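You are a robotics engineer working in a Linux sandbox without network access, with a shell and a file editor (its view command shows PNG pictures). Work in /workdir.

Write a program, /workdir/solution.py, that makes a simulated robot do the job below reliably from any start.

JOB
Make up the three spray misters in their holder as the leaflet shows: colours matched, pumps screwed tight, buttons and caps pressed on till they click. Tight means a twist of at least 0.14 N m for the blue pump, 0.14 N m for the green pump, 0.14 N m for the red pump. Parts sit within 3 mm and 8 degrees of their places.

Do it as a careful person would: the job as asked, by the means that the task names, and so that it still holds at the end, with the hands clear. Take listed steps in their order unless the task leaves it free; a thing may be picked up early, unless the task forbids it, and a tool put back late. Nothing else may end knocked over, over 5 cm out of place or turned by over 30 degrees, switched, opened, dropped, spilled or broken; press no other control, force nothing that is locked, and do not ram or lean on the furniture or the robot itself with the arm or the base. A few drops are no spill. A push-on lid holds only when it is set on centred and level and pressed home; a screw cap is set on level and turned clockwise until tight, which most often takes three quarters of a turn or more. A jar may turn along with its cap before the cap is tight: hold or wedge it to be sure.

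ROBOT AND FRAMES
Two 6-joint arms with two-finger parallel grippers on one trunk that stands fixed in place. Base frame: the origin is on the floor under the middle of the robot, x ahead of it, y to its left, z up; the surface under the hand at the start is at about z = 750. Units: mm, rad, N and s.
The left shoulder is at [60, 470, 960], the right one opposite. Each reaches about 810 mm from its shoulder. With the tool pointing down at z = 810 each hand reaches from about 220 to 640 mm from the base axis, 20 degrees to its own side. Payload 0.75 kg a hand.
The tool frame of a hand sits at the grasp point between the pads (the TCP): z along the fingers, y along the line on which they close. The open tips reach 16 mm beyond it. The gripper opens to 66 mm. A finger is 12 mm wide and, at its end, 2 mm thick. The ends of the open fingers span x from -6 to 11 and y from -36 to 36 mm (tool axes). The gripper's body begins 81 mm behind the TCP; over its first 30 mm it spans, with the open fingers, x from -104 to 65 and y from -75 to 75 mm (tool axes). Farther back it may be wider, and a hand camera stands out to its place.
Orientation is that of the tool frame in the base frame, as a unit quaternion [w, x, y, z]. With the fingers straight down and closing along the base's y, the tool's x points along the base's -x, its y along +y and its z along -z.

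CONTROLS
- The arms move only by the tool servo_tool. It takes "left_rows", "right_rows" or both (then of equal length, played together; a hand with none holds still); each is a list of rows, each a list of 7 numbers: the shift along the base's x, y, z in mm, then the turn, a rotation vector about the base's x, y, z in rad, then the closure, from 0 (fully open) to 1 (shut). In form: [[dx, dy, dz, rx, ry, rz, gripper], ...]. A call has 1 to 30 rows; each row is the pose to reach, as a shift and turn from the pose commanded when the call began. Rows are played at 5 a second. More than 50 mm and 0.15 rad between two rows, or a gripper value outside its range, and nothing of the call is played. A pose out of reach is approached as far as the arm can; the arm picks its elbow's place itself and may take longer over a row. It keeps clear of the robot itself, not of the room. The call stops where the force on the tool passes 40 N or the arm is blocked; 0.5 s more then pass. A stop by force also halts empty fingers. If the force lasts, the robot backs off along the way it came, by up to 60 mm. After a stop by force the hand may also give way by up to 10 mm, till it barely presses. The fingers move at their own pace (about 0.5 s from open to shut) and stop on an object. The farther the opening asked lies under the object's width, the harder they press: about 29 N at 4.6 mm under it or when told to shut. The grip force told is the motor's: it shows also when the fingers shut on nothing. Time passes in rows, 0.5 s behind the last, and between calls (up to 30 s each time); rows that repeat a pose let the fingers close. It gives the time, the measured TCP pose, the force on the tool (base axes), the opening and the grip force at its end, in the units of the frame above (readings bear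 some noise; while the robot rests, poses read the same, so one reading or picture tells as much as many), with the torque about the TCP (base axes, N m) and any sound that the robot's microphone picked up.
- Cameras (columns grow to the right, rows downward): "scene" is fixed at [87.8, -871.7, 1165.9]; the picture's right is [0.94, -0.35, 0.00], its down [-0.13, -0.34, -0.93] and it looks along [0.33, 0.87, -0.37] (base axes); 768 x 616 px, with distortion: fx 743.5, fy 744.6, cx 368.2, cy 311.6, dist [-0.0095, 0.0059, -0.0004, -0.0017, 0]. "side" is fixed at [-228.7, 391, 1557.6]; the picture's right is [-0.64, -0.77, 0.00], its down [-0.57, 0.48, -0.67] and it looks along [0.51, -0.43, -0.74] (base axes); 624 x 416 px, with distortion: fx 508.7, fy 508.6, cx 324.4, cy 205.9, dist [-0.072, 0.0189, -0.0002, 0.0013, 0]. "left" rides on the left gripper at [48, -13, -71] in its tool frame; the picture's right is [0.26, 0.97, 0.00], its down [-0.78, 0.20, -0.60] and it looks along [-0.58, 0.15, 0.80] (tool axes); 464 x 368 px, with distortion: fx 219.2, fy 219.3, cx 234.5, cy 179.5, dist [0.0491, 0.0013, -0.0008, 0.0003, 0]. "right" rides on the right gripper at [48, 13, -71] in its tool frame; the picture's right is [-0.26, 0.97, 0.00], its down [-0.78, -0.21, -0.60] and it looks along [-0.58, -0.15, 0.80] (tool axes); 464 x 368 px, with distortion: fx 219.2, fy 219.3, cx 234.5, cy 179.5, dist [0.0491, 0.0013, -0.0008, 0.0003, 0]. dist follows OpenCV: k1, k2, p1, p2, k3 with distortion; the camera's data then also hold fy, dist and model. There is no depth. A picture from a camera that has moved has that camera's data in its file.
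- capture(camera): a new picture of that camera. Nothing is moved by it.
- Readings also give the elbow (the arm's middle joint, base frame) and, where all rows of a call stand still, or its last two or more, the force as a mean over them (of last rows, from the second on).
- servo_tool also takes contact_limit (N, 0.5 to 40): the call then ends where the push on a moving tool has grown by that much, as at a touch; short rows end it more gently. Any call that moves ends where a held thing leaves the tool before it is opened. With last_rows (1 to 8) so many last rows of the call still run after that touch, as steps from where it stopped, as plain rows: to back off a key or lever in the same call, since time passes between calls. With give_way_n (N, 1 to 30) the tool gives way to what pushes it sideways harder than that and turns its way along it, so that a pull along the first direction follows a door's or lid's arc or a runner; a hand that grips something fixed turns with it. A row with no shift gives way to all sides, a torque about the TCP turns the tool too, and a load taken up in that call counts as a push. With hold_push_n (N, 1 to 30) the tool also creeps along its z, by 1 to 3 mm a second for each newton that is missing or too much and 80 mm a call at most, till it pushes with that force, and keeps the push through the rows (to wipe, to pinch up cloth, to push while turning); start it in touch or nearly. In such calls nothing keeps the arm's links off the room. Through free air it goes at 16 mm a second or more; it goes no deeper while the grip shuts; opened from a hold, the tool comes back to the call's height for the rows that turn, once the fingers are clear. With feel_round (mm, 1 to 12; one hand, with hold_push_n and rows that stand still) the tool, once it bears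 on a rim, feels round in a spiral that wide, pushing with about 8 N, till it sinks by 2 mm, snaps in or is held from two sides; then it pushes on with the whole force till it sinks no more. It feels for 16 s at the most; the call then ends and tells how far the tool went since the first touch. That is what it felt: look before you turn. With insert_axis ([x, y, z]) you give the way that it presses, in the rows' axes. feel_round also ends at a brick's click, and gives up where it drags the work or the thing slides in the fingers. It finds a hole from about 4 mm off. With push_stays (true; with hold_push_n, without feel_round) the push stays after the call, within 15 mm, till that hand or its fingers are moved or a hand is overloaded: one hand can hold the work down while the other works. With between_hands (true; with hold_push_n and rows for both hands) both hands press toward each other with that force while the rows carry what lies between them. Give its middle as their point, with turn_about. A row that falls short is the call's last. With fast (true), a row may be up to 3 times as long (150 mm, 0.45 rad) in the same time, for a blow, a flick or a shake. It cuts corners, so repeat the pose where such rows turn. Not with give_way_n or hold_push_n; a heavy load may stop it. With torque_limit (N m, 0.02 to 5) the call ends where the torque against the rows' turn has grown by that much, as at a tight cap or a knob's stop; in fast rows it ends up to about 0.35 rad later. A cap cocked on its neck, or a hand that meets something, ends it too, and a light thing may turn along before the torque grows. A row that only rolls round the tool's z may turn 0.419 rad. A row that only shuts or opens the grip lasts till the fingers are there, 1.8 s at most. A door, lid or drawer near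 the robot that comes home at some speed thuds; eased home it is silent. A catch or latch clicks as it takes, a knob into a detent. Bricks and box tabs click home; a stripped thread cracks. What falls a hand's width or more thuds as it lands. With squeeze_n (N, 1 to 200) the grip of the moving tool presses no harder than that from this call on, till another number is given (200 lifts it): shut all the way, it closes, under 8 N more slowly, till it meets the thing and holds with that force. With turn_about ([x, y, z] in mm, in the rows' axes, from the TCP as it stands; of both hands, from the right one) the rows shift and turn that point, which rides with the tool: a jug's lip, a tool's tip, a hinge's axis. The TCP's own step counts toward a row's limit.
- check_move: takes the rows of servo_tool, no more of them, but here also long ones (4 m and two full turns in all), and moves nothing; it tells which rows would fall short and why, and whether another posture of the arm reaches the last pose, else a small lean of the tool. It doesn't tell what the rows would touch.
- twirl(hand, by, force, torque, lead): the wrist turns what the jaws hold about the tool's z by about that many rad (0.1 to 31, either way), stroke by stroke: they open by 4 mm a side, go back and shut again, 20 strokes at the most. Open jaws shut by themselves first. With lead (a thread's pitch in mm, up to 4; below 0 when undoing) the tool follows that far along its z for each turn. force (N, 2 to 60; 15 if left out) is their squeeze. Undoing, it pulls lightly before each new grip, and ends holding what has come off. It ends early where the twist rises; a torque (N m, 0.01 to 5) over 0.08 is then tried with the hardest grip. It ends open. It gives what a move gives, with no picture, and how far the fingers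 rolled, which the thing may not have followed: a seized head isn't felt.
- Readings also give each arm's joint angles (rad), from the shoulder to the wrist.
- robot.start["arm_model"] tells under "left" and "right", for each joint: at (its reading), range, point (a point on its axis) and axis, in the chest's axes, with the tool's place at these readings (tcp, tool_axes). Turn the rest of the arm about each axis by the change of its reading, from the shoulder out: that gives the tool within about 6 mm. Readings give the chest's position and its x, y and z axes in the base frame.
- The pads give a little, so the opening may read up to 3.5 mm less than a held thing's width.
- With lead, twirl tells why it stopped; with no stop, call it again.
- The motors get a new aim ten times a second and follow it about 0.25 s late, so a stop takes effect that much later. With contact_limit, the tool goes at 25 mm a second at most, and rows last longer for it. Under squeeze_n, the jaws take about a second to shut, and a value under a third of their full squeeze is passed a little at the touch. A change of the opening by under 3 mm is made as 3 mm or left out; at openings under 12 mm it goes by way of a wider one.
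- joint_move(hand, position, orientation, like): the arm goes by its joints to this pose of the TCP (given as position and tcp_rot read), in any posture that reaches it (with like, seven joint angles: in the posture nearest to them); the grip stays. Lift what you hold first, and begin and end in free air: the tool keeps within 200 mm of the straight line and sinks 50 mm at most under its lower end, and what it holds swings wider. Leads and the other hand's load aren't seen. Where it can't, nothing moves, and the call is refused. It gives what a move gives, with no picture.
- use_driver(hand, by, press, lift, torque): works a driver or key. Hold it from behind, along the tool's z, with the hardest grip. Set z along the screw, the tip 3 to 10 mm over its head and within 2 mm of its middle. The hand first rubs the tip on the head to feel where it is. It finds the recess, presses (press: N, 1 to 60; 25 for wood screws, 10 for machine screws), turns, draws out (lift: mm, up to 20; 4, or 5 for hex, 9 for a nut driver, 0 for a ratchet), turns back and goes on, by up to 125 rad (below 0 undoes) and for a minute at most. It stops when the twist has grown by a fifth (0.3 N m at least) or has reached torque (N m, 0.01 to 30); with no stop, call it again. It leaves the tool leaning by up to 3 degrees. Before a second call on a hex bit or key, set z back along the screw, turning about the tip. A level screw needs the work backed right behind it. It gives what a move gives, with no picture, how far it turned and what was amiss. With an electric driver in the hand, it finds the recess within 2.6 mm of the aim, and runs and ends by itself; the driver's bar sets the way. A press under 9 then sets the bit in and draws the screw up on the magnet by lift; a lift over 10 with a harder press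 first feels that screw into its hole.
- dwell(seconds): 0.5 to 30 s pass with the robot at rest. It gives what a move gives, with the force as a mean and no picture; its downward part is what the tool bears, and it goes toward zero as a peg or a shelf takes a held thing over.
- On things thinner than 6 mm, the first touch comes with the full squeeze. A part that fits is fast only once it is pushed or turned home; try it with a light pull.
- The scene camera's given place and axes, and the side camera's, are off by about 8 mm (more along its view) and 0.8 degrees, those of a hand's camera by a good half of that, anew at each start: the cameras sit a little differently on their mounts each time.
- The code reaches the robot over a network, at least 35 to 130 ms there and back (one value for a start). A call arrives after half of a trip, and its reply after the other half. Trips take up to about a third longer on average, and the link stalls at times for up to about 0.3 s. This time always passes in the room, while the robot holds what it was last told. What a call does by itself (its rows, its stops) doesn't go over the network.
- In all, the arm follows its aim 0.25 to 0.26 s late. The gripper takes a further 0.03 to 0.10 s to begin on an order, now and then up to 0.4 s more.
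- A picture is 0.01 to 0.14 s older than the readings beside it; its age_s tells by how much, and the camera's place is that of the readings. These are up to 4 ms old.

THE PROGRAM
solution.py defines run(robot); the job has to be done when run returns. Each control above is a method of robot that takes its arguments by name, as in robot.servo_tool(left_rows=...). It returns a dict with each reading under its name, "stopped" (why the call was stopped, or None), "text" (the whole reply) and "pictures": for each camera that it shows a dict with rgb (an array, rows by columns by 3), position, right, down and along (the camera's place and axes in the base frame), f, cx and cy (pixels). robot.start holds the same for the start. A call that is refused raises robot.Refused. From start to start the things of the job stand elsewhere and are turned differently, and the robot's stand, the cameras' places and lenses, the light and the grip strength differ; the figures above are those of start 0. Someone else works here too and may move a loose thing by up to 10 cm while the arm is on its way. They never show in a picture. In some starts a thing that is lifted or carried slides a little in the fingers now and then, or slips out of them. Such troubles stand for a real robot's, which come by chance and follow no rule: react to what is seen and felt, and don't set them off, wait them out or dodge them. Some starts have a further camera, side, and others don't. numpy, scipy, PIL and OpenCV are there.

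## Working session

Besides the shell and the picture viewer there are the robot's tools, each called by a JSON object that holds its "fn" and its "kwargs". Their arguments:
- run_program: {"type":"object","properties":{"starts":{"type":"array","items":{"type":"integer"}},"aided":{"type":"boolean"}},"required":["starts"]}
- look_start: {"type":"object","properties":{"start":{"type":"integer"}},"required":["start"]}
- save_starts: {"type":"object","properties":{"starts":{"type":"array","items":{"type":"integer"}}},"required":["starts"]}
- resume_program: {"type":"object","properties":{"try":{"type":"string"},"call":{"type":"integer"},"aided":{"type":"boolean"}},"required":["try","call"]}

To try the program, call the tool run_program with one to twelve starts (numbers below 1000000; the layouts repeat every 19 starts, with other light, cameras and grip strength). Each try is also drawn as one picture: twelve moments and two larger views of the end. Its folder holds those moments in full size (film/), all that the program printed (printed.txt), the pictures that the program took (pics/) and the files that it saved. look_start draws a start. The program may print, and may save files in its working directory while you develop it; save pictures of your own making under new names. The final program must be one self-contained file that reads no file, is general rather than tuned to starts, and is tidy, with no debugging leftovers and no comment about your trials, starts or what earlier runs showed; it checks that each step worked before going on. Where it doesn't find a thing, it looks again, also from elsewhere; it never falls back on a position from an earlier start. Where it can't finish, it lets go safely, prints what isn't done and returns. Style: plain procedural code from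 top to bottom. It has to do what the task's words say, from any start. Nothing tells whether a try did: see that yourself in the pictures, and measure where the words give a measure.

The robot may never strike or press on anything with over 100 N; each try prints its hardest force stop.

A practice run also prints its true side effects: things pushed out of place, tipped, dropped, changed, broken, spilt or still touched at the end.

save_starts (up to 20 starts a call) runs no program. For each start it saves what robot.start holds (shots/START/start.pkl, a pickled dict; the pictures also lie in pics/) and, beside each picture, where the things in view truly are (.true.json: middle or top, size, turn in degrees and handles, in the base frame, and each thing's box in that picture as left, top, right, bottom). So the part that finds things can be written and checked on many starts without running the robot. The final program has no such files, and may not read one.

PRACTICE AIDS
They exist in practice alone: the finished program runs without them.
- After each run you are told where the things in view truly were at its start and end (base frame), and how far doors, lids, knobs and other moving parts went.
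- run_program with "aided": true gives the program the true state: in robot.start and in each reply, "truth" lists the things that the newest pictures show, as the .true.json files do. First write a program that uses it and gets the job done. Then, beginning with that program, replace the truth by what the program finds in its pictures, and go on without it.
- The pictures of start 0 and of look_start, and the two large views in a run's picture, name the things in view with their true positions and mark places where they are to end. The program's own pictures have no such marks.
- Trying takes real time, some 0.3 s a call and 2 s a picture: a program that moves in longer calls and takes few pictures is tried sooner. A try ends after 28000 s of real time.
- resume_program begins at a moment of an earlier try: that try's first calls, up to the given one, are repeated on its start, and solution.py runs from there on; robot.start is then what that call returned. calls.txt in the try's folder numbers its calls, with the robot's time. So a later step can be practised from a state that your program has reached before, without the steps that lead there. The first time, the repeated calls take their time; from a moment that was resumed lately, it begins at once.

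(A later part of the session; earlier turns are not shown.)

```bash
cd /workdir; sed -n '/CHECKPOINT return/,$p' runs/031_start70/log.txt | grep -v " step " | cut -c1-200 | head -150
```

```text
[1845] CHECKPOINT return
[1847] look r [314.2 -50.2 938.5] cap:0.74 pumG:0.58 botG:0.86 rinG:0.92 hol:0.95 
[1850] look r [312.7 -52.6 914.7] cap:0.76 pumG:0.67 botG:0.93 rinG:0.76 hol:0.96 
[1854] look r [312.9 -52.1 878.6] pumG:0.72 botG:0.93 rinG:0.80 cap:0.57 hol:0.95 
[1858] look r [312.3 -51.9 855.3] rinG:0.80 botG:1.00 pumG:0.78 cap:0.75 hol:0.85 
[1865] BODY right 34.6 6 ([305.0, -51.0, 767.0], -106.0, 0, [750.0, 784.0])
[1866] look r [312.8 -53.1 842. ] botG:0.50 hol:0.81 
[1866]    haul 0.0 16 [0. 0. 0. 0. 0. 0.] [-1.3 -1.9  2.2] [ 1.2 -1.2  0.3] [ 0.6 -1.5 -3.5] 34.6
[1867]    haul 1.1 16 [ 0.6  1.2  0.2 -0.9  0.4 -0.3] [ -5.1 -10.6   5.1] [-0.6 -0.3  0.8] [-2.2  7.2 -2.5] 34.6
[1868]    haul 1.9 16 [ 1.2  2.1  0.2 -1.6  0.6 -0.4] [ -7.2 -20.    8.6] [-6.1  1.6  1.4] [-6.1 15.8 -0.8] 34.6
[1869]    haul 10.7 16 [ 0.3 10.9  0.3  0.1 -0.3 -1. ] [-0.3 -5.2  3.2] [-5.5  1.8  0.9] [-7.7 11.6  3.1] 34.6
[1870]    haul 11.5 16 [ 0.2 11.7  0.8 -0.5  0.1 -0.7] [ -3.7 -14.2  -0.4] [-3.6 -1.6  0.7] [-11.5  15.7   4.5] 34.6
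[1870]    haul -4.7 15 [ 3.4 -4.1 -1.1 -0.2  0.  -0.3] [ -3.7 -14.2  -0.4] [-3.6 -1.6  0.7] [-11.5  15.7   4.5] 34.6
[1871]    haul 1.7 15 [ 3.3  2.3  0.4 -0.3 -0.1 -0.4] [ -2.8 -14.6   0.7] [-4.7 -0.8  0.9] [-16.4  18.3   3. ] 34.6
[1872]    haul 12.6 15 [-1.4 12.5  0.2  0.2 -0.4 -0.5] [ -0.2 -11.5   0.6] [-4.2 -2.2 -0.2] [-17.6  16.9   3.1] 34.3
[1872]    haul -2.4 15 [ 1.5 -2.3  0.2  0.2 -0.4 -0.4] [ -0.2 -11.5   0.6] [-4.2 -2.2 -0.2] [-17.6  16.9   3.1] 34.3
[1873]    haul 4.2 15 [ 0.5  4.6  0.7  0.2 -0.3 -0.8] [ -0.9 -16.    0.7] [-4.3 -2.4  1.2] [-21.7  18.7   2.6] 34.3
[1874]    haul 17.9 15 [-7.5 16.   0.9  0.1 -0.3 -1.8] [  1.2 -12.9  -0.1] [-2.6 -3.8  0.9] [-20.1  14.8   2.2] 34.3
[1874]    haul 2.8 25 [-1.8  3.   0.9  0.1 -0.3  0.4] [  1.2 -12.9  -0.1] [-2.6 -3.8  0.9] [-20.1  14.8   2.2] 34.3
[1875]    haul 10.1 25 [-0.9 10.2 -0.  -0.4  0.5 -0.1] [ -3.1 -19.    1.4] [-4.6 -2.1  1.6] [-19.1  17.5   3.3] 34.6
[1876]    haul 16.2 25 [-1.4 16.3 -0.  -0.2  0.3 -0.5] [ -3.1 -17.6   1.1] [-4.4 -0.7  1.7] [-17.   16.1   3.4] 34.6
[1877]    haul 23.7 25 [-0.8 23.7 -0.9  0.   0.1 -1.1] [ -3.7 -17.3   1.2] [-6.3  0.2  1.5] [-15.2  17.    4.4] 34.6
[1877]    haul -0.9 25 [-2.2 -0.8 -0.9  0.   0.1 -0.1] [ -3.7 -17.3   1.2] [-6.3  0.2  1.5] [-15.2  17.    4.4] 34.6
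[1878]    haul 10.9 25 [-1.  11.  -1.1  0.3 -0.  -0.5] [ -4.2 -18.1   1. ] [-3.8 -0.8  0.4] [-14.   15.    4.5] 34.6
[1879]    haul 16.4 25 [-0.1 16.4 -0.7 -0.1  0.1 -0.8] [ -4.5 -19.1   0.8] [-3.8 -0.4  0.9] [-13.2  14.3   4.2] 34.6
[1880]    haul 22.0 25 [ 1.1 22.  -1.2 -0.   0.1 -0.9] [ -5.2 -18.7   1.1] [-4.  -0.4  0.6] [-13.2  13.6   4.7] 34.6
[1882] look r [303.3  36.8 842.7] botG:0.75 hol:0.74 
[1884] look r [303.7  36.9 842.7] rinG:0.85 botG:0.71 pumG:0.61 cap:0.81 hol:0.86 
[1886] look r [303.4  38.9 930.8] cap:0.49 pumG:0.58 botG:0.75 rinG:0.92 hol:0.93 
[1886] HOLDER [ 298.7   34.6 -110.8] 0.9273743016759777 ([296.0, 37.0, 767.0], -110.0, 0, [750.0, 784.0])
[1889] look l [301.7  28.7 931.4] cap:0.57 pumG:0.64 botG:0.93 rinG:0.88 hol:0.83 
[1891] look l [302.1  29.4 919.7] cap:0.72 pumG:0.60 botG:0.93 rinG:0.96 hol:0.82 
[1895] look l [301.6  29.6 884.4] pumG:0.76 botG:0.96 rinG:0.83 cap:0.68 hol:0.86 
[1899] look l [302.6  29.8 858.1] rinG:0.71 botG:1.00 pumG:0.84 cap:0.70 hol:0.86 
[1907] BODY left 34.6 9 ([296.0, 37.0, 767.0], -110.0, 0, [750.0, 784.0])
[1908] look l [302.6  31.3 842. ] botG:0.46 hol:0.85 
[1908]    haul 0.0 28 [0. 0. 0. 0. 0. 0.] [-1.2  2.1  3.5] [-0.2  0.3 -0.2] [ 0.4  1.8 -5.5] 34.6
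[1909]    haul 0.8 28 [-0.3  1.1  0.  -0.4 -0.1 -0.6] [  3.1 -11.2   4.7] [-0.6  0.5  0.3] [ 5.7  9.4 -4.8] 34.6
[1910]    haul 1.1 28 [-1.1  2.   0.6 -0.8 -0.3 -0.7] [  3.2 -15.7   1. ] [-3.8  0.1  0.8] [12.  16.9 -4.6] 34.6
[1911]    haul 5.6 28 [ 0.1  6.5  0.4 -0.6 -0.1 -0.5] [  1.  -13.    0.5] [-5.7 -0.7  0.5] [17.3 20.1 -3.6] 34.6
[1912]    haul 10.4 28 [ 2.3 10.7  1.8 -0.   0.  -0.6] [ -0.8 -13.4   0.6] [-5.2  0.3  1.1] [22.6 23.1 -3.8] 34.6
[1913]    haul 16.3 28 [ 5.2 15.9  1.7  0.3  0.2 -0.8] [ -0.2 -14.3  -0.9] [-2.   1.2  1.1] [27.4 25.1 -2.2] 34.6
[1914]    haul 23.0 28 [ 8.8 21.6  2.6 -0.   0.  -0.9] [ -2.5 -14.7   2.6] [-2.4  4.3 -0.1] [31.5 26.5 -1.2] 34.6
[1914]    haul -4.7 29 [-5.7 -2.1  0.6  0.2  0.5 -0.6] [ -2.5 -14.7   2.6] [-2.4  4.3 -0.1] [31.5 26.5 -1.2] 34.6
[1915]    haul 9.7 29 [ 4.8  8.5  0.4  0.3 -0.1 -0.1] [ -4.2 -13.9   3.7] [0.8 4.4 0.2] [28.8 23.2 -1. ] 34.6
[1916]    haul 19.8 29 [11.8 16.   0.9  0.1 -0.2 -0.1] [ -1.8 -11.8   2.3] [-1.4  1.6  0. ] [26.2 24.6 -1.6] 34.6
[1917]    haul 27.5 29 [15.  23.   1.6 -0.2 -0.1 -0.7] [ -1.  -14.6   0.3] [-2.2  1.5  0. ] [25.2 26.8 -2.3] 34.6
[1917]    haul 0.2 28 [ 0.2 -1.9  1.6 -0.2 -0.1 -0.3] [ -1.  -14.6   0.3] [-2.2  1.5  0. ] [25.2 26.8 -2.3] 34.6
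[1918]    haul 12.5 28 [12.8  9.   1.9  0.2  0.3  0.8] [-8.  -1.6 -0.3] [-1.1  1.8  0. ] [22.7 17.9 -2.6] 34.6
[1919]    haul 17.2 28 [17.3  5.5  1.1  1.6  1.2  1.2] [-16.9  10.3   6.5] [2.7 7.6 0.5] [28.5 12.  -1.8] 34.6
[1920]    haul 24.3 28 [24.3  1.8  0.2  0.6  0.1  1.5] [-15.7  10.4  12.5] [7.5 8.1 1.2] [26.6  9.4 -0.6] 34.3
[1920]    haul -3.3 28 [-3.2  2.9  0.2  0.6  0.1  0.6] [-15.7  10.4  12.5] [7.5 8.1 1.2] [26.6  9.4 -0.6] 34.3
[1921]    haul 3.8 28 [ 3.8  0.8  0.6 -0.1 -0.3  0.4] [-14.5   8.1   4.4] [3.9 5.3 1.9] [24.8  8.8  2.1] 34.6
[1922]    haul 14.4 28 [14.4 -2.4  1.1 -0.4 -0.6 -0. ] [-13.3   5.6   0.9] [3.2 4.9 0.6] [24.4 11.1  1.7] 34.6
[1923]    haul 20.5 28 [20.4 -4.1  1.3 -0.   0.1 -0. ] [-14.8   6.8   1.8] [ 2.5  4.9 -0.2] [28.3 14.9  1.3] 34.6
[1924]    haul 25.3 28 [25.2 -4.1  1.8 -0.2  0.2  0.4] [-13.4   4.8   0.8] [ 0.7  4.2 -0.6] [30.4 18.3  0.8] 34.6
[1924]    haul -2.6 24 [-2.3 -2.9  1.8 -0.2  0.2 -0.5] [-13.4   4.8   0.8] [ 0.7  4.2 -0.6] [30.4 18.3  0.8] 34.6
[1925]    haul 2.6 24 [ 3.  -3.1  2.3 -0.1  0.2 -0.2] [-13.4   2.1   3.7] [ 1.6  7.4 -0.2] [34.4 22.7  0.4] 34.6
[1926]    haul 10.7 24 [10.9 -2.1  2.8 -0.4 -0.1  0.3] [-14.9   4.8   4.8] [-0.2  7.3 -0.6] [35.7 26.8 -0. ] 34.6
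[1927]    haul 20.1 24 [20.1 -0.5  3.6 -0.5 -0.2  0.8] [-11.6   0.4  -1.2] [-2.2  3.3 -1.1] [35.8 29.9 -0.8] 34.6
[1927]    haul -4.1 24 [-3.8 -2.7  3.6 -0.5 -0.2 -0.3] [-11.6   0.4  -1.2] [-2.2  3.3 -1.1] [35.8 29.9 -0.8] 34.6
[1928]    haul 3.4 24 [ 3.6 -1.4  4.1 -0.1 -0.  -0. ] [-14.9   1.6   1.2] [-2.8  5.5 -1.2] [37.8 32.6 -1.3] 34.6
[1929]    haul 12.3 24 [12.3  0.5  4.5  0.3  0.1  0.5] [-12.3   0.4  -1. ] [-0.5  3.4 -1.5] [38.6 34.2 -1.8] 34.6
[1930]    haul 22.3 24 [22.1  2.   3.9  0.1  0.2  1.1] [-15.3   0.9   4.2] [-3.1  8.2 -1.6] [38.5 35.1 -1.2] 34.6
[1930]    haul -1.9 25 [-1.9 -0.2  3.9  0.1  0.2  0. ] [-15.3   0.9   4.2] [-3.1  8.2 -1.6] [38.5 35.1 -1.2] 34.6
[1931]    haul 6.9 25 [6.8 1.2 3.6 0.  0.2 0.3] [-15.2   0.9   5.3] [-0.5  7.4 -1.1] [39.7 35.9 -0.7] 34.3
[1932]    haul 21.8 25 [21.4  4.3  3.9 -0.3 -0.2  0.8] [-15.3   0.1   1.5] [-3.4  5.4 -0.7] [35.1 34.7 -0.9] 34.6
[1932]    haul -2.8 25 [-2.9  1.   3.9 -0.3 -0.2  0.3] [-15.3   0.1   1.5] [-3.4  5.4 -0.7] [35.1 34.7 -0.9] 34.6
[1933]    haul 5.4 25 [5.4 0.4 3.1 0.5 0.2 0.3] [-12.7   1.8  -1.6] [-1.8  4.  -0.4] [37.1 36.1 -0.2] 34.6
[1934]    haul 16.0 25 [15.9  1.7  3.   0.1 -0.2  0.3] [-17.4   2.    3.9] [-1.2  7.  -0.2] [36.4 37.2 -0. ] 34.6
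[1935]    haul 24.3 25 [24.1  3.1  3.3 -0.1 -0.1  0.4] [-18.2   3.9   4.8] [-1.6  7.1 -0.3] [36.6 38.  -0.3] 34.6
[1937] look l [486.3  90.5 847.8] rinG:0.12 botG:0.18 cap:0.21 hol:0.86 
[1939] look l [481.6  87.3 846.9] rinG:0.14 botG:0.25 pumG:0.06 cap:0.21 hol:0.92 
[1941] look l [483.6  85.6 931.5] cap:0.04 pumG:0.00 botG:0.11 rinG:0.07 hol:0.90 
[1941] HOLDER [ 475.1   86.7 -106.9] 0.8952879581151832 ([471.0, 91.0, 767.0], -105.0, 0, [750.0, 784.0])
[1944] look r [430.  -41.3 951.5] cap:0.66 pumR:0.93 botR:0.93 hol:0.84 
[1944] SEATED botR 0.8 0.8 ([448.0, -6.0, 822.0], -105.0, 0, [762.0, 882.0])
[1944] SEATED cap 1.0 0.6 ([483.0, 102.0, 906.0], -63.0, 7, [890.0, 923.0])
[1947] look l [450.1 109.3 955.2] cap:0.09 pumG:0.00 hol:0.88 botG:0.25 
[1949] look l [441.8  74.7 961.3] cap:0.24 hol:0.88 pumG:0.00 botG:0.30 
[1951] look l [482.  120.4 966.2] cap:0.13 cap:0.91 hol:0.85 
```

View /workdir/runs/031_start70/film.png

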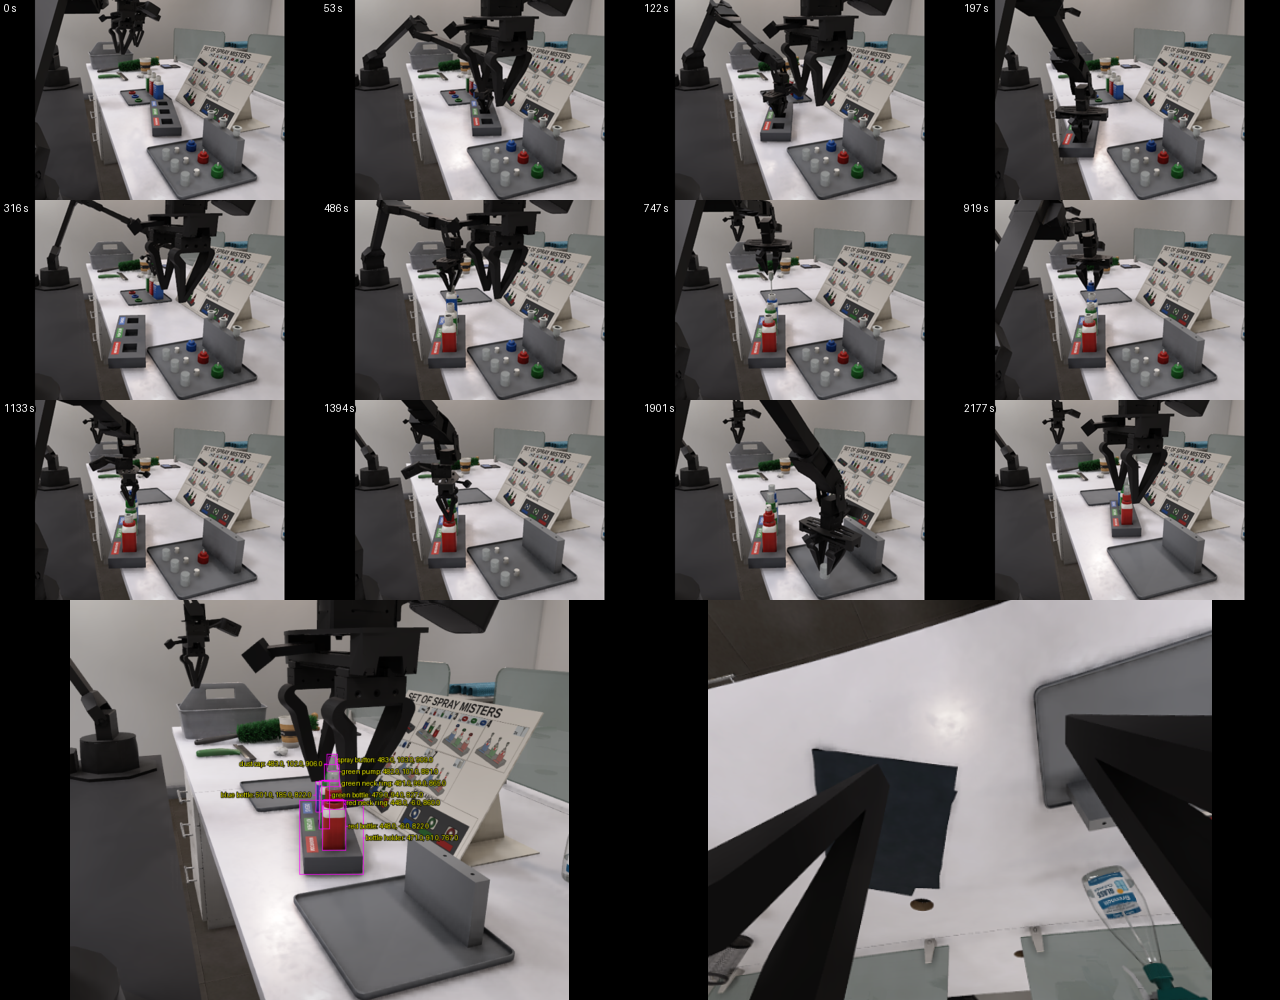

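```bash
cd /workdir; grep -E "plan|gap|GATE|LOWERED|PRESSED|SETBACK|bias|PIVOT|SOUND|TRUTH" runs/031_start70/log.txt | cut -c1-170 | head -120
```

```text
[1440] plan cap 0 right [25.6  0. ]
[1457] gap 22.4
[1458] look r [ 383.8 -315.4  778.4] cap:0.94 gap 22.4 held p=[ 3.5 -0.3  6.4] ax=[-1.3  0.3]
[1460] look r [ 382.2 -316.8  803.3] cap:0.96 gap 22.4 held p=[ 3.6 -0.2  6.3] ax=[-1.4  0.3]
[1462] look r [ 287.1 -146.2  961.7] cap:0.94 but:1.00 botR:0.70 hol:0.86 gap 22.4 held p=[ 3.6 -0.2  6.2] ax=[-1.4  0.3]
[1465] look r [ 287.8 -147.7  949.8] cap:0.94 but:1.00 pumR:0.29 botR:0.61 rinR:0.76 hol:0.85 gap 22.4 held p=[ 3.6 -0.2  6.2] ax=[-1.4  0.3]
[1470] look r [ 288.2 -148.7  943.7] cap:0.94 pumR:0.36 botR:0.61 rinR:0.79 hol:0.85 gap 22.4 held p=[ 3.7 -0.2  6.1] ax=[-1.4  0.3]
[1472] GATE cap 27.9 miss [  0.4  -0.2 -27.9]
[1473] look r [ 288.5 -148.4  941.1] cap:0.94 pumR:0.43 botR:0.64 rinR:0.76 hol:0.87 gap 22.4 held p=[ 3.7 -0.2  6.1] ax=[-1.4  0.3]
[1475] LOWERED cap 24.1 [ 0.5  1.8 11. ] [0. 0.] 2.6 2.3
[1481] look r [ 289.5 -148.4  952.2] cap:0.87 but:1.00 pumR:0.25 botR:0.71 rinR:0.76 hol:0.87 gap 22.4 held p=[ 3.7 -0.2  6.1] ax=[-1.4  0.3]
[1482] look r [ 289.5 -148.4  952.2] cap:0.87 but:1.00 pumR:0.31 botR:0.75 rinR:0.76 hol:0.86 gap 22.4 held p=[ 3.7 -0.2  6.1] ax=[-1.4  0.3]
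[1487] look r [ 289.  -148.8  945.1] cap:0.97 but:1.00 pumR:0.31 botR:0.75 rinR:0.73 hol:0.87 gap 22.4 held p=[ 3.7 -0.1  6.2] ax=[-1.5  0.3]
[1491] GATE cap 27.7 miss [  0.1   0.4 -27.7]
[1492] look r [ 289.4 -149.4  941. ] cap:0.79 pumR:0.40 botR:0.82 rinR:0.71 hol:0.85 gap 22.4 held p=[ 3.7 -0.1  6.2] ax=[-1.5  0.3]
[1496] LOWERED cap 23.8 [-2.6 -3.3 11.3] [0. 0.] 1.1 0.9
[1502] look r [ 288.7 -148.6  955.4] cap:0.86 but:1.00 pumR:0.47 botR:0.68 rinR:0.69 hol:0.85 gap 22.4 held p=[ 3.7 -0.1  6.1] ax=[-1.5  0.3]
[1506] look r [ 290.3 -148.3  949.8] cap:0.79 but:1.00 pumR:0.29 botR:0.75 rinR:0.73 hol:0.86 gap 22.4 held p=[ 3.7 -0.1  6.2] ax=[-1.5  0.3]
[1511] look r [ 289.5 -149.4  944. ] cap:0.77 but:1.00 pumR:0.50 botR:0.71 rinR:0.68 hol:0.85 gap 22.4 held p=[ 3.7 -0.1  6.1] ax=[-1.5  0.3]
[1514] GATE cap 27.8 miss [  0.2   0.2 -27.8]
[1515] look r [ 289.6 -149.3  941.1] cap:0.76 but:1.00 pumR:0.38 botR:0.75 rinR:0.68 hol:0.85 gap 22.4 held p=[ 3.7 -0.1  6.1] ax=[-1.6  0.3]
[1518] LOWERED cap 23.4 [-2.9 -2.2  8.7] [0.9 0. ] 3.4 1.7
[1524] look r [ 289.  -148.   955.7] cap:0.86 but:1.00 pumR:0.24 botR:0.70 hol:0.85 gap 22.1 held p=[ 3.7 -0.1  6.2] ax=[-1.6  0.2]
[1527] look r [ 289.2 -148.2  951.9] cap:0.89 but:1.00 pumR:0.29 botR:0.71 rinR:0.71 hol:0.85 gap 22.1 held p=[ 3.7 -0.1  6.2] ax=[-1.6  0.2]
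[1532] look r [ 289.2 -150.7  944.4] cap:0.82 but:1.00 pumR:0.33 botR:0.75 rinR:0.73 hol:0.85 gap 22.1 held p=[ 3.7 -0.1  6.2] ax=[-1.6  0.2]
[1536] GATE cap 28.1 miss [  0.1  -0.6 -28.1]
[1537] look r [ 288.6 -150.1  941.6] cap:0.81 pumR:0.29 botR:0.79 rinR:0.70 hol:0.85 gap 22.1 held p=[ 3.7 -0.1  6.3] ax=[-1.7  0.3]
[1541] LOWERED cap 23.5 [-2.6 -2.2 10.1] [-0.9  0. ] 1.3 1.1
[1547] look r [ 289.  -149.1  954.9] cap:0.88 but:1.00 pumR:0.31 botR:0.68 rinR:0.68 hol:0.85 gap 22.1 held p=[ 3.7 -0.1  6.2] ax=[-1.7  0.3]
[1550] look r [ 290.3 -147.5  953.9] cap:0.82 but:1.00 pumR:0.31 botR:0.68 rinR:0.71 hol:0.86 gap 22.1 held p=[ 3.7 -0.1  6.2] ax=[-1.7  0.3]
[1555] look r [ 288.8 -149.7  945.3] cap:0.86 but:1.00 pumR:0.40 botR:0.75 rinR:0.70 hol:0.85 gap 22.1 held p=[ 3.7 -0.1  6.2] ax=[-1.7  0.3]
[1560] GATE cap 28.4 miss [ -0.3  -0.5 -28.4]
[1561] look r [ 289.1 -149.2  941.9] cap:0.86 pumR:0.40 botR:0.71 rinR:0.70 hol:0.86 gap 22.1 held p=[ 3.7 -0.1  6.2] ax=[-1.7  0.3]
[1564] LOWERED cap 23.1 [-3.2 -3.2  9. ] [0.  0.8] 3.2 1.4
[1570] look r [ 288.5 -148.5  955.6] cap:0.79 but:1.00 pumR:0.33 botR:0.68 hol:0.85 gap 22.1 held p=[ 3.7 -0.1  6.3] ax=[-1.7  0.3]
[1573] look r [ 292.  -148.5  954.2] cap:0.92 but:1.00 pumR:0.41 botR:0.68 rinR:0.70 hol:0.81 gap 22.1 held p=[ 3.7 -0.1  6.3] ax=[-1.8  0.3]
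[1578] look r [ 290.2 -151.2  944.7] cap:0.92 but:1.00 pumR:0.40 botR:0.75 rinR:0.73 hol:0.86 gap 22.1 held p=[ 3.7 -0.1  6.2] ax=[-1.8  0.3]
[1581] GATE cap 28.4 miss [  0.4  -0.3 -28.4]
[1582] look r [ 290.  -150.6  941.9] cap:0.81 but:1.00 pumR:0.47 botR:0.75 rinR:0.73 hol:0.85 gap 22.1 held p=[ 3.7 -0.1  6.3] ax=[-1.8  0.3]
[1586] LOWERED cap 23.0 [-2.6 -2.1 11.3] [ 0.  -0.8] 1.9 1.4
[1593] look r [ 290.2 -150.2  956.1] cap:0.87 but:1.00 pumR:0.33 botR:0.79 hol:0.86 gap 22.1 held p=[ 3.7 -0.1  6.4] ax=[-1.8  0.3]
[1597] look r [ 292.2 -147.6  953.3] cap:0.88 but:1.00 pumR:0.28 botR:0.70 rinR:0.76 hol:0.85 gap 22.1 held p=[ 3.6 -0.1  6.3] ax=[-1.8  0.3]
[1602] look r [ 291.5 -147.9  945.5] cap:0.96 but:1.00 pumR:0.29 botR:0.70 rinR:0.70 hol:0.85 gap 22.1 held p=[ 3.6 -0.1  6.4] ax=[-1.8  0.3]
[1605] GATE cap 28.1 miss [ -0.6  -0.8 -28.1]
[1606] look r [ 291.4 -148.3  941.7] cap:0.90 but:1.00 pumR:0.44 botR:0.65 rinR:0.72 hol:0.85 gap 22.1 held p=[ 3.7 -0.1  6.4] ax=[-1.8  0.3]
[1609] LOWERED cap 23.1 [ 0.6  1.2 10.5] [1.7 0. ] 2.5 1.4
[1616] look r [ 290.7 -148.1  955.6] cap:0.92 but:1.00 pumR:0.31 botR:0.65 hol:0.86 gap 22.1 held p=[ 3.9 -0.1  6.5] ax=[-1.9  0.3]
[1619] look r [ 289.1 -150.1  952.5] cap:0.87 but:1.00 pumR:0.25 botR:0.71 rinR:0.68 hol:0.86 gap 22.1 held p=[ 3.9 -0.1  6.5] ax=[-1.9  0.3]
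[1624] look r [ 289.3 -151.3  945.7] cap:0.76 but:1.00 pumR:0.40 botR:0.75 rinR:0.70 hol:0.85 gap 22.1 held p=[ 3.9 -0.1  6.5] ax=[-1.9  0.3]
[1628] GATE cap 28.2 miss [ -0.   -0.1 -28.2]
[1629] look r [ 289.1 -151.2  942.1] cap:0.93 pumR:0.33 botR:0.79 rinR:0.70 hol:0.85 gap 22.1 held p=[ 3.9 -0.1  6.4] ax=[-2.   0.3]
[1632] LOWERED cap 23.3 [-2.3 -4.1  8.8] [-1.7  0. ] 2.0 0.7
[1638] look r [ 289.  -150.3  956.2] cap:0.92 but:1.00 pumR:0.27 botR:0.71 hol:0.86 gap 22.1 held p=[ 3.9 -0.1  6.4] ax=[-2.   0.3]
[1640] look r [ 386.7 -317.   824.4] cap:0.76 gap 22.1 held p=[ 2.7 -0.3  6.1] ax=[-2.   1.1]
[1655] SETBACK red cap it does not go onto its seat
[1657] plan cap 0 right [25.4  0. ]
[1673] gap 22.4
[1674] look r [ 382.7 -316.   779.1] cap:0.96 gap 22.4 held p=[ 2.5 -0.2  7.1] ax=[-1.1  0. ]
[1676] look r [ 380.3 -317.1  802.5] cap:0.96 gap 22.4 held p=[ 2.6 -0.2  7. ] ax=[-1.1  0. ]
[1678] look r [ 289.1 -149.5  960.9] cap:0.96 but:1.00 pumR:0.44 botR:0.70 hol:0.85 gap 22.4 held p=[ 2.6 -0.2  6.9] ax=[-1.1  0. ]
[1681] look r [ 289.6 -149.2  951.6] cap:0.93 but:1.00 pumR:0.31 botR:0.82 rinR:0.68 hol:0.85 gap 22.4 held p=[ 2.6 -0.2  6.8] ax=[-1.1  0. ]
[1685] look r [ 290.2 -150.   945.9] cap:0.89 but:1.00 pumR:0.25 botR:0.75 rinR:0.68 hol:0.79 gap 22.4 held p=[ 2.6 -0.2  6.8] ax=[-1.1  0. ]
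[1687] GATE cap 28.4 miss [ -0.2  -0.1 -28.4]
[1688] look r [ 290.4 -150.5  942.4] cap:0.88 but:1.00 pumR:0.33 botR:0.75 rinR:0.71 hol:0.77 gap 22.4 held p=[ 2.6 -0.2  6.8] ax=[-1.1  0. ]
[1691] LOWERED cap 23.2 [ 1.6  2.9 11. ] [0. 0.] 2.6 1.4
[1698] look r [ 289.1 -150.2  955.5] cap:0.93 but:1.00 pumR:0.33 botR:0.71 rinR:0.68 hol:0.82 gap 22.4 held p=[ 2.9 -0.2  7. ] ax=[-1.2  0. ]
[1702] look r [ 291.3 -149.2  952. ] cap:0.89 but:1.00 pumR:0.31 botR:0.61 rinR:0.68 hol:0.79 gap 22.4 held p=[ 2.9 -0.2  7. ] ax=[-1.2  0. ]
[1706] look r [ 290.  -151.   945.9] cap:0.96 but:1.00 pumR:0.38 botR:0.79 rinR:0.68 hol:0.78 gap 22.4 held p=[ 2.9 -0.2  7. ] ax=[-1.3  0. ]
[1710] GATE cap 28.5 miss [  0.3  -1.3 -28.5]
[1711] look r [ 289.2 -150.2  942.7] cap:0.95 pumR:0.27 botR:0.75 rinR:0.70 hol:0.86 gap 22.4 held p=[ 2.9 -0.2  6.9] ax=[-1.3  0. ]
[1715] LOWERED cap 23.3 [-2.2 -2.5 10.7] [0. 0.] 2.3 0.7
[1721] look r [ 289.5 -149.9  955.9] cap:0.93 but:1.00 pumR:0.31 botR:0.68 hol:0.85 gap 22.4 held p=[ 2.9 -0.2  7. ] ax=[-1.4  0. ]
[1725] look r [ 291.6 -148.6  952.5] cap:0.85 but:1.00 pumR:0.38 botR:0.71 rinR:0.71 hol:0.78 gap 22.4 held p=[ 2.8 -0.2  7. ] ax=[-1.4  0. ]
[1731] look r [ 291.2 -148.7  945.3] cap:0.89 but:1.00 pumR:0.24 botR:0.75 rinR:0.71 hol:0.79 gap 22.4 held p=[ 2.8 -0.2  7. ] ax=[-1.4  0. ]
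[1732] GATE cap 28.5 miss [  0.3  -0.8 -28.5]
[1733] look r [ 290.4 -149.8  942.7] cap:0.92 but:1.00 pumR:0.25 botR:0.75 rinR:0.68 hol:0.85 gap 22.4 held p=[ 2.8 -0.2  6.9] ax=[-1.5  0. ]
[1737] LOWERED cap 23.1 [-0.9  0.  13.4] [0.9 0. ] 2.5 1.9
[1743] look r [ 291.4 -149.1  956.5] cap:0.96 but:1.00 pumR:0.31 botR:0.68 hol:0.79 gap 22.4 held p=[ 3.1 -0.2  7.2] ax=[-1.5  0. ]
[1746] look r [ 291.2 -149.7  953.3] cap:0.85 but:1.00 pumR:0.31 botR:0.68 rinR:0.68 hol:0.80 gap 22.4 held p=[ 3.1 -0.2  7.2] ax=[-1.6  0. ]
[1752] look r [ 289.6 -150.1  946.4] cap:0.90 but:1.00 pumR:0.27 botR:0.54 rinR:0.68 hol:0.86 gap 22.4 held p=[ 3.1 -0.2  7.2] ax=[-1.7  0. ]
[1755] GATE cap 28.4 miss [  0.3  -0.5 -28.4]
[1756] look r [ 289.6 -151.5  942.9] cap:0.93 but:1.00 pumR:0.20 botR:0.75 rinR:0.73 hol:0.85 gap 22.4 held p=[ 3.1 -0.2  7.2] ax=[-1.7  0. ]
[1760] LOWERED cap 23.2 [-1.5 -2.2 10.5] [-0.9  0. ] 1.8 1.5
[1766] look r [ 290.6 -149.4  956. ] cap:0.96 but:1.00 pumR:0.31 botR:0.71 hol:0.85 gap 22.4 held p=[ 3.1 -0.2  7.2] ax=[-1.8  0. ]
[1769] look r [ 291.8 -147.9  954.2] cap:0.92 but:1.00 pumR:0.19 botR:0.65 rinR:0.68 hol:0.81 gap 22.4 held p=[ 3.1 -0.2  7.2] ax=[-1.9  0. ]
[1774] look r [ 289.9 -150.3  945.8] cap:0.89 but:1.00 pumR:0.13 botR:0.71 rinR:0.68 hol:0.85 gap 22.4 held p=[ 3.1 -0.2  7.1] ax=[-1.9  0. ]
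[1777] GATE cap 28.3 miss [  0.5  -0.7 -28.3]
[1778] look r [ 289.5 -150.4  942.7] cap:1.00 pumR:0.27 botR:0.57 rinR:0.70 hol:0.86 gap 22.4 held p=[ 3.1 -0.2  7. ] ax=[-2.  0.]
[1782] LOWERED cap 22.9 [-1.   0.   8.2] [0.  0.8] 0.9 0.8
[1789] look r [ 289.7 -149.2  956.8] cap:0.89 but:1.00 pumR:0.25 botR:0.38 hol:0.87 gap 22.4 held p=[ 3.1 -0.2  7. ] ax=[-2.  0.]
[1792] look r [ 291.6 -149.7  953.4] cap:0.89 but:1.00 pumR:0.19 botR:0.79 rinR:0.68 hol:0.87 gap 22.4 held p=[ 3.  -0.2  7.1] ax=[-2.  0.]
[1797] look r [ 290.6 -151.5  945.8] cap:0.81 but:1.00 pumR:0.25 botR:0.62 rinR:0.71 hol:0.87 gap 22.4 held p=[ 3.  -0.2  7.1] ax=[-2.1  0. ]
[1801] GATE cap 28.1 miss [  0.   -1.3 -28.1]
[1802] look r [ 290.4 -150.8  942.6] cap:0.91 but:1.00 pumR:0.31 botR:0.57 rinR:0.70 hol:0.87 gap 22.4 held p=[ 3.  -0.2  7.1] ax=[-2.1  0. ]
[1806] LOWERED cap 23.1 [-1.8 -3.1 11.5] [ 0.  -0.8] 1.4 0.7
[1812] look r [ 291.1 -149.8  956.8] cap:0.89 but:1.00 pumR:0.25 botR:0.68 hol:0.84 gap 22.4 held p=[ 3.  -0.2  7.1] ax=[-2.2  0. ]
[1816] look r [ 291.4 -147.7  953.7] cap:0.86 but:0.96 pumR:0.65 botR:0.69 rinR:0.72 hol:0.88 gap 22.4 held p=[ 3.  -0.2  7.1] ax=[-2.2  0. ]
[1822] look r [ 288.9 -150.1  945.6] cap:0.90 but:1.00 pumR:0.73 botR:0.71 rinR:0.92 hol:0.87 gap 22.4 held p=[ 3.  -0.2  7.1] ax=[-2.2  0. ]
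[1824] GATE cap 27.4 miss [  0.2  -0.8 -27.4]
[1825] look r [ 287.6 -150.1  941.8] cap:0.92 pumR:0.68 botR:0.82 rinR:0.93 hol:0.86 gap 22.4 held p=[ 3.  -0.2  7.1] ax=[-2.3  0. ]
[1831] look r [ 287.1 -150.5  927.6] cap:0.91 pumR:0.56 botR:0.82 rinR:0.96 hol:0.86 gap 22.4 held p=[ 3.  -0.1  7.1] ax=[-2.3  0. ]
[1836] LOWERED cap 1.9 [0.1 0.7 2. ] [1.7 0. ] 2.4 0.6
[1840] SOUND ['heard: snap']
[1840] PRESSED -2.0 [ 0.8  0.5 11.9]
```

```bash
cd /workdir; sed -n '/CHECKPOINT cap0/,$p' runs/030_start70/log.txt | grep -v " step " | cut -c1-190 | head -30; grep -E "^\[14(6|7)[0-9]\]" runs/031_start70/log.txt | cut -c1-150; python - <<'EOF'
import cv2, numpy as np
ims=[cv2.imread(f'/workdir/runs/031_start70/o{n}.jpg') for n in (1462,1473,1802,1825)]
ims=[im[100:620,150:800] for im in ims]
cv2.imwrite('/tmp/m.png',np.vstack([np.hstack(ims[:2]),np.hstack(ims[2:])]))
EOF
```

```text
[1436] CHECKPOINT cap0
[1438] look r [ 395.6 -258.9  966.5]  
[1440] look r [ 420.6 -278.2  962.4] hol:0.95 cap:0.82 
[1440] plan cap 0 right [25.6  0. ]
[1442] look r [ 382.6 -315.4  830.1] cap:0.78 
[1446] look r [ 382.8 -316.4  804.1] cap:0.69 
[1451] look r [ 385.1 -315.5  786.4] cap:0.64 
[1457] gap 22.4
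[1458] look r [ 383.5 -316.3  779.7] cap:0.96 gap 22.4 held p=[ 2.8 -0.2  6.9] ax=[-1.5 -0. ]
[1460] look r [ 382.  -318.2  804.3] cap:0.93 gap 22.4 held p=[ 2.8 -0.2  6.7] ax=[-1.6 -0. ]
[1462] look r [ 285.4 -145.   963.3] cap:0.85 but:1.00 pumR:0.77 hol:0.79 botR:0.93 gap 22.4 held p=[ 2.8 -0.1  6.7] ax=[-1.5 -0. ]
[1465] look r [ 285.5 -147.9  952.5] cap:0.85 but:1.00 botR:0.93 rinR:1.00 hol:0.76 gap 22.4 held p=[ 2.8 -0.1  6.6] ax=[-1.6  0. ]
[1469] look r [ 284.8 -149.   945.7] cap:0.83 botR:0.93 rinR:0.96 hol:0.77 gap 22.4 held p=[ 2.8 -0.2  6.6] ax=[-1.6  0. ]
[1471] GATE cap 28.3 miss [  0.6  -0.1 -28.3]
[1472] look r [ 284.4 -148.5  942. ] cap:0.76 botR:0.93 rinR:0.96 hol:0.81 gap 22.4 held p=[ 2.8 -0.1  6.6] ax=[-1.6  0. ]
[1478] look r [ 284.6 -148.1  927.2] cap:0.83 botR:0.93 rinR:0.92 hol:0.79 gap 22.4 held p=[ 2.9 -0.1  6.6] ax=[-1.6  0. ]
[1484] LOWERED cap 0.9 [1.3 0.2 1.8] [0. 0.] 2.1 0.4
[1487] SOUND ['heard: snap']
[1487] PRESSED -1.0 [ 1.2  1.5 13. ]
[1492] look r [ 282.4 -149.4  944.1] cap:0.63 pumR:0.62 botR:0.68 rinR:0.96 hol:0.82 
[1492] SEATED cap 1.1 -1.2 ([310.0, -52.0, 902.0], -63.0, 0, [887.0, 917.0])
[1494] look r [ 264.2 -179.   967.6] cap:0.65 hol:0.84 pumR:0.87 botR:0.64 
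[1494] SEATED botR 2.0 0.5 ([284.0, -148.0, 822.0], -106.0, 0, [762.0, 882.0])
[1494] SEATED cap 0.5 0.3 ([310.0, -52.0, 902.0], -63.0, 0, [887.0, 917.0])
[1494] SEATED botG 0.8 0.1 ([310.0, -52.0, 822.0], -106.0, 0, [762.0, 882.0])
[1494] SEATED cap 0.5 0.7 ([310.0, -52.0, 902.0], -63.0, 0, [887.0, 917.0])
[1497] look l [319.4  71.8 955.7] cap:0.76 pumB:0.76 hol:0.95 botB:0.90 
[1497] SEATED botB 0.7 0.2 ([337.0, 44.0, 822.0], -107.0, 0, [762.0, 882.0])
[1497] SEATED cap 0.4 0.6 ([337.0, 44.0, 902.0], -111.0, 0, [887.0, 917.0])
[1460] look r [ 382.2 -316.8  803.3] cap:0.96 gap 22.4 held p=[ 3.6 -0.2  6.3] ax=[-1.4  0.3]
[1462] look r [ 287.1 -146.2  961.7] cap:0.94 but:1.00 botR:0.70 hol:0.86 gap 22.4 held p=[ 3.6 -0.2  6.2] ax=[-1.4  0.3]
[1463]    step [ -0.4  -1.7 -48.5] drop 6.0 went 5.5 behind 0.0 F [-0.3  1.   2.5]
[1464]    step [ -1.5  -0.7 -42.9] drop 4.5 went 6.5 behind 0.0 F [1.5 2.2 2.1]
[1465] look r [ 287.8 -147.7  949.8] cap:0.94 but:1.00 pumR:0.29 botR:0.61 rinR:0.76 hol:0.85 gap 22.4 held p=[ 3.6 -0.2  6.2] ax=[-1.4  0.3]
[1466]    step [  0.3  -0.9 -36.5] drop 2.6 went 0.4 behind 1.8 F [-0.2  1.4  2.6]
[1467]    step [ -0.7   0.  -36.1] drop 2.4 went 2.4 behind 1.4 F [0.5 0.8 2.8]
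[1468]    step [  0.3  -0.1 -33.7] drop 1.8 went 1.0 behind 1.9 F [0.2 1.1 2.9]
[1469]    step [ -0.1  -0.  -32.7] drop 1.8 went 2.2 behind 1.3 F [0.7 1.  3. ]
[1470] look r [ 288.2 -148.7  943.7] cap:0.94 pumR:0.36 botR:0.61 rinR:0.79 hol:0.85 gap 22.4 held p=[ 3.7 -0.2  6.1] ax=[-1.4  0.3]
[1471]    step [  0.7  -0.3 -30.5] drop 1.8 went 1.9 behind 1.0 F [1.1 1.  2.3]
[1472]    step [  0.6  -0.2 -28.6] drop 0.6 went 0.7 behind 0.8 F [-0.3  0.4  2.5]
[1472] GATE cap 27.9 miss [  0.4  -0.2 -27.9]
[1473] look r [ 288.5 -148.4  941.1] cap:0.94 pumR:0.43 botR:0.64 rinR:0.76 hol:0.87 gap 22.4 held p=[ 3.7 -0.2  6.1] ax=[-1.4  0.3]
[1474]    step [  0.3  -0.5 -27.9] drop 3.0 went 2.8 behind 0.0 F [0.1 0.6 2.6]
[1475]    step [ -0.4   0.4 -25.1] drop 3.0 went 1.1 behind 1.5 F [ 0.5  1.8 11. ]
[1475] LOWERED cap 24.1 [ 0.5  1.8 11. ] [0. 0.] 2.6 2.3
```

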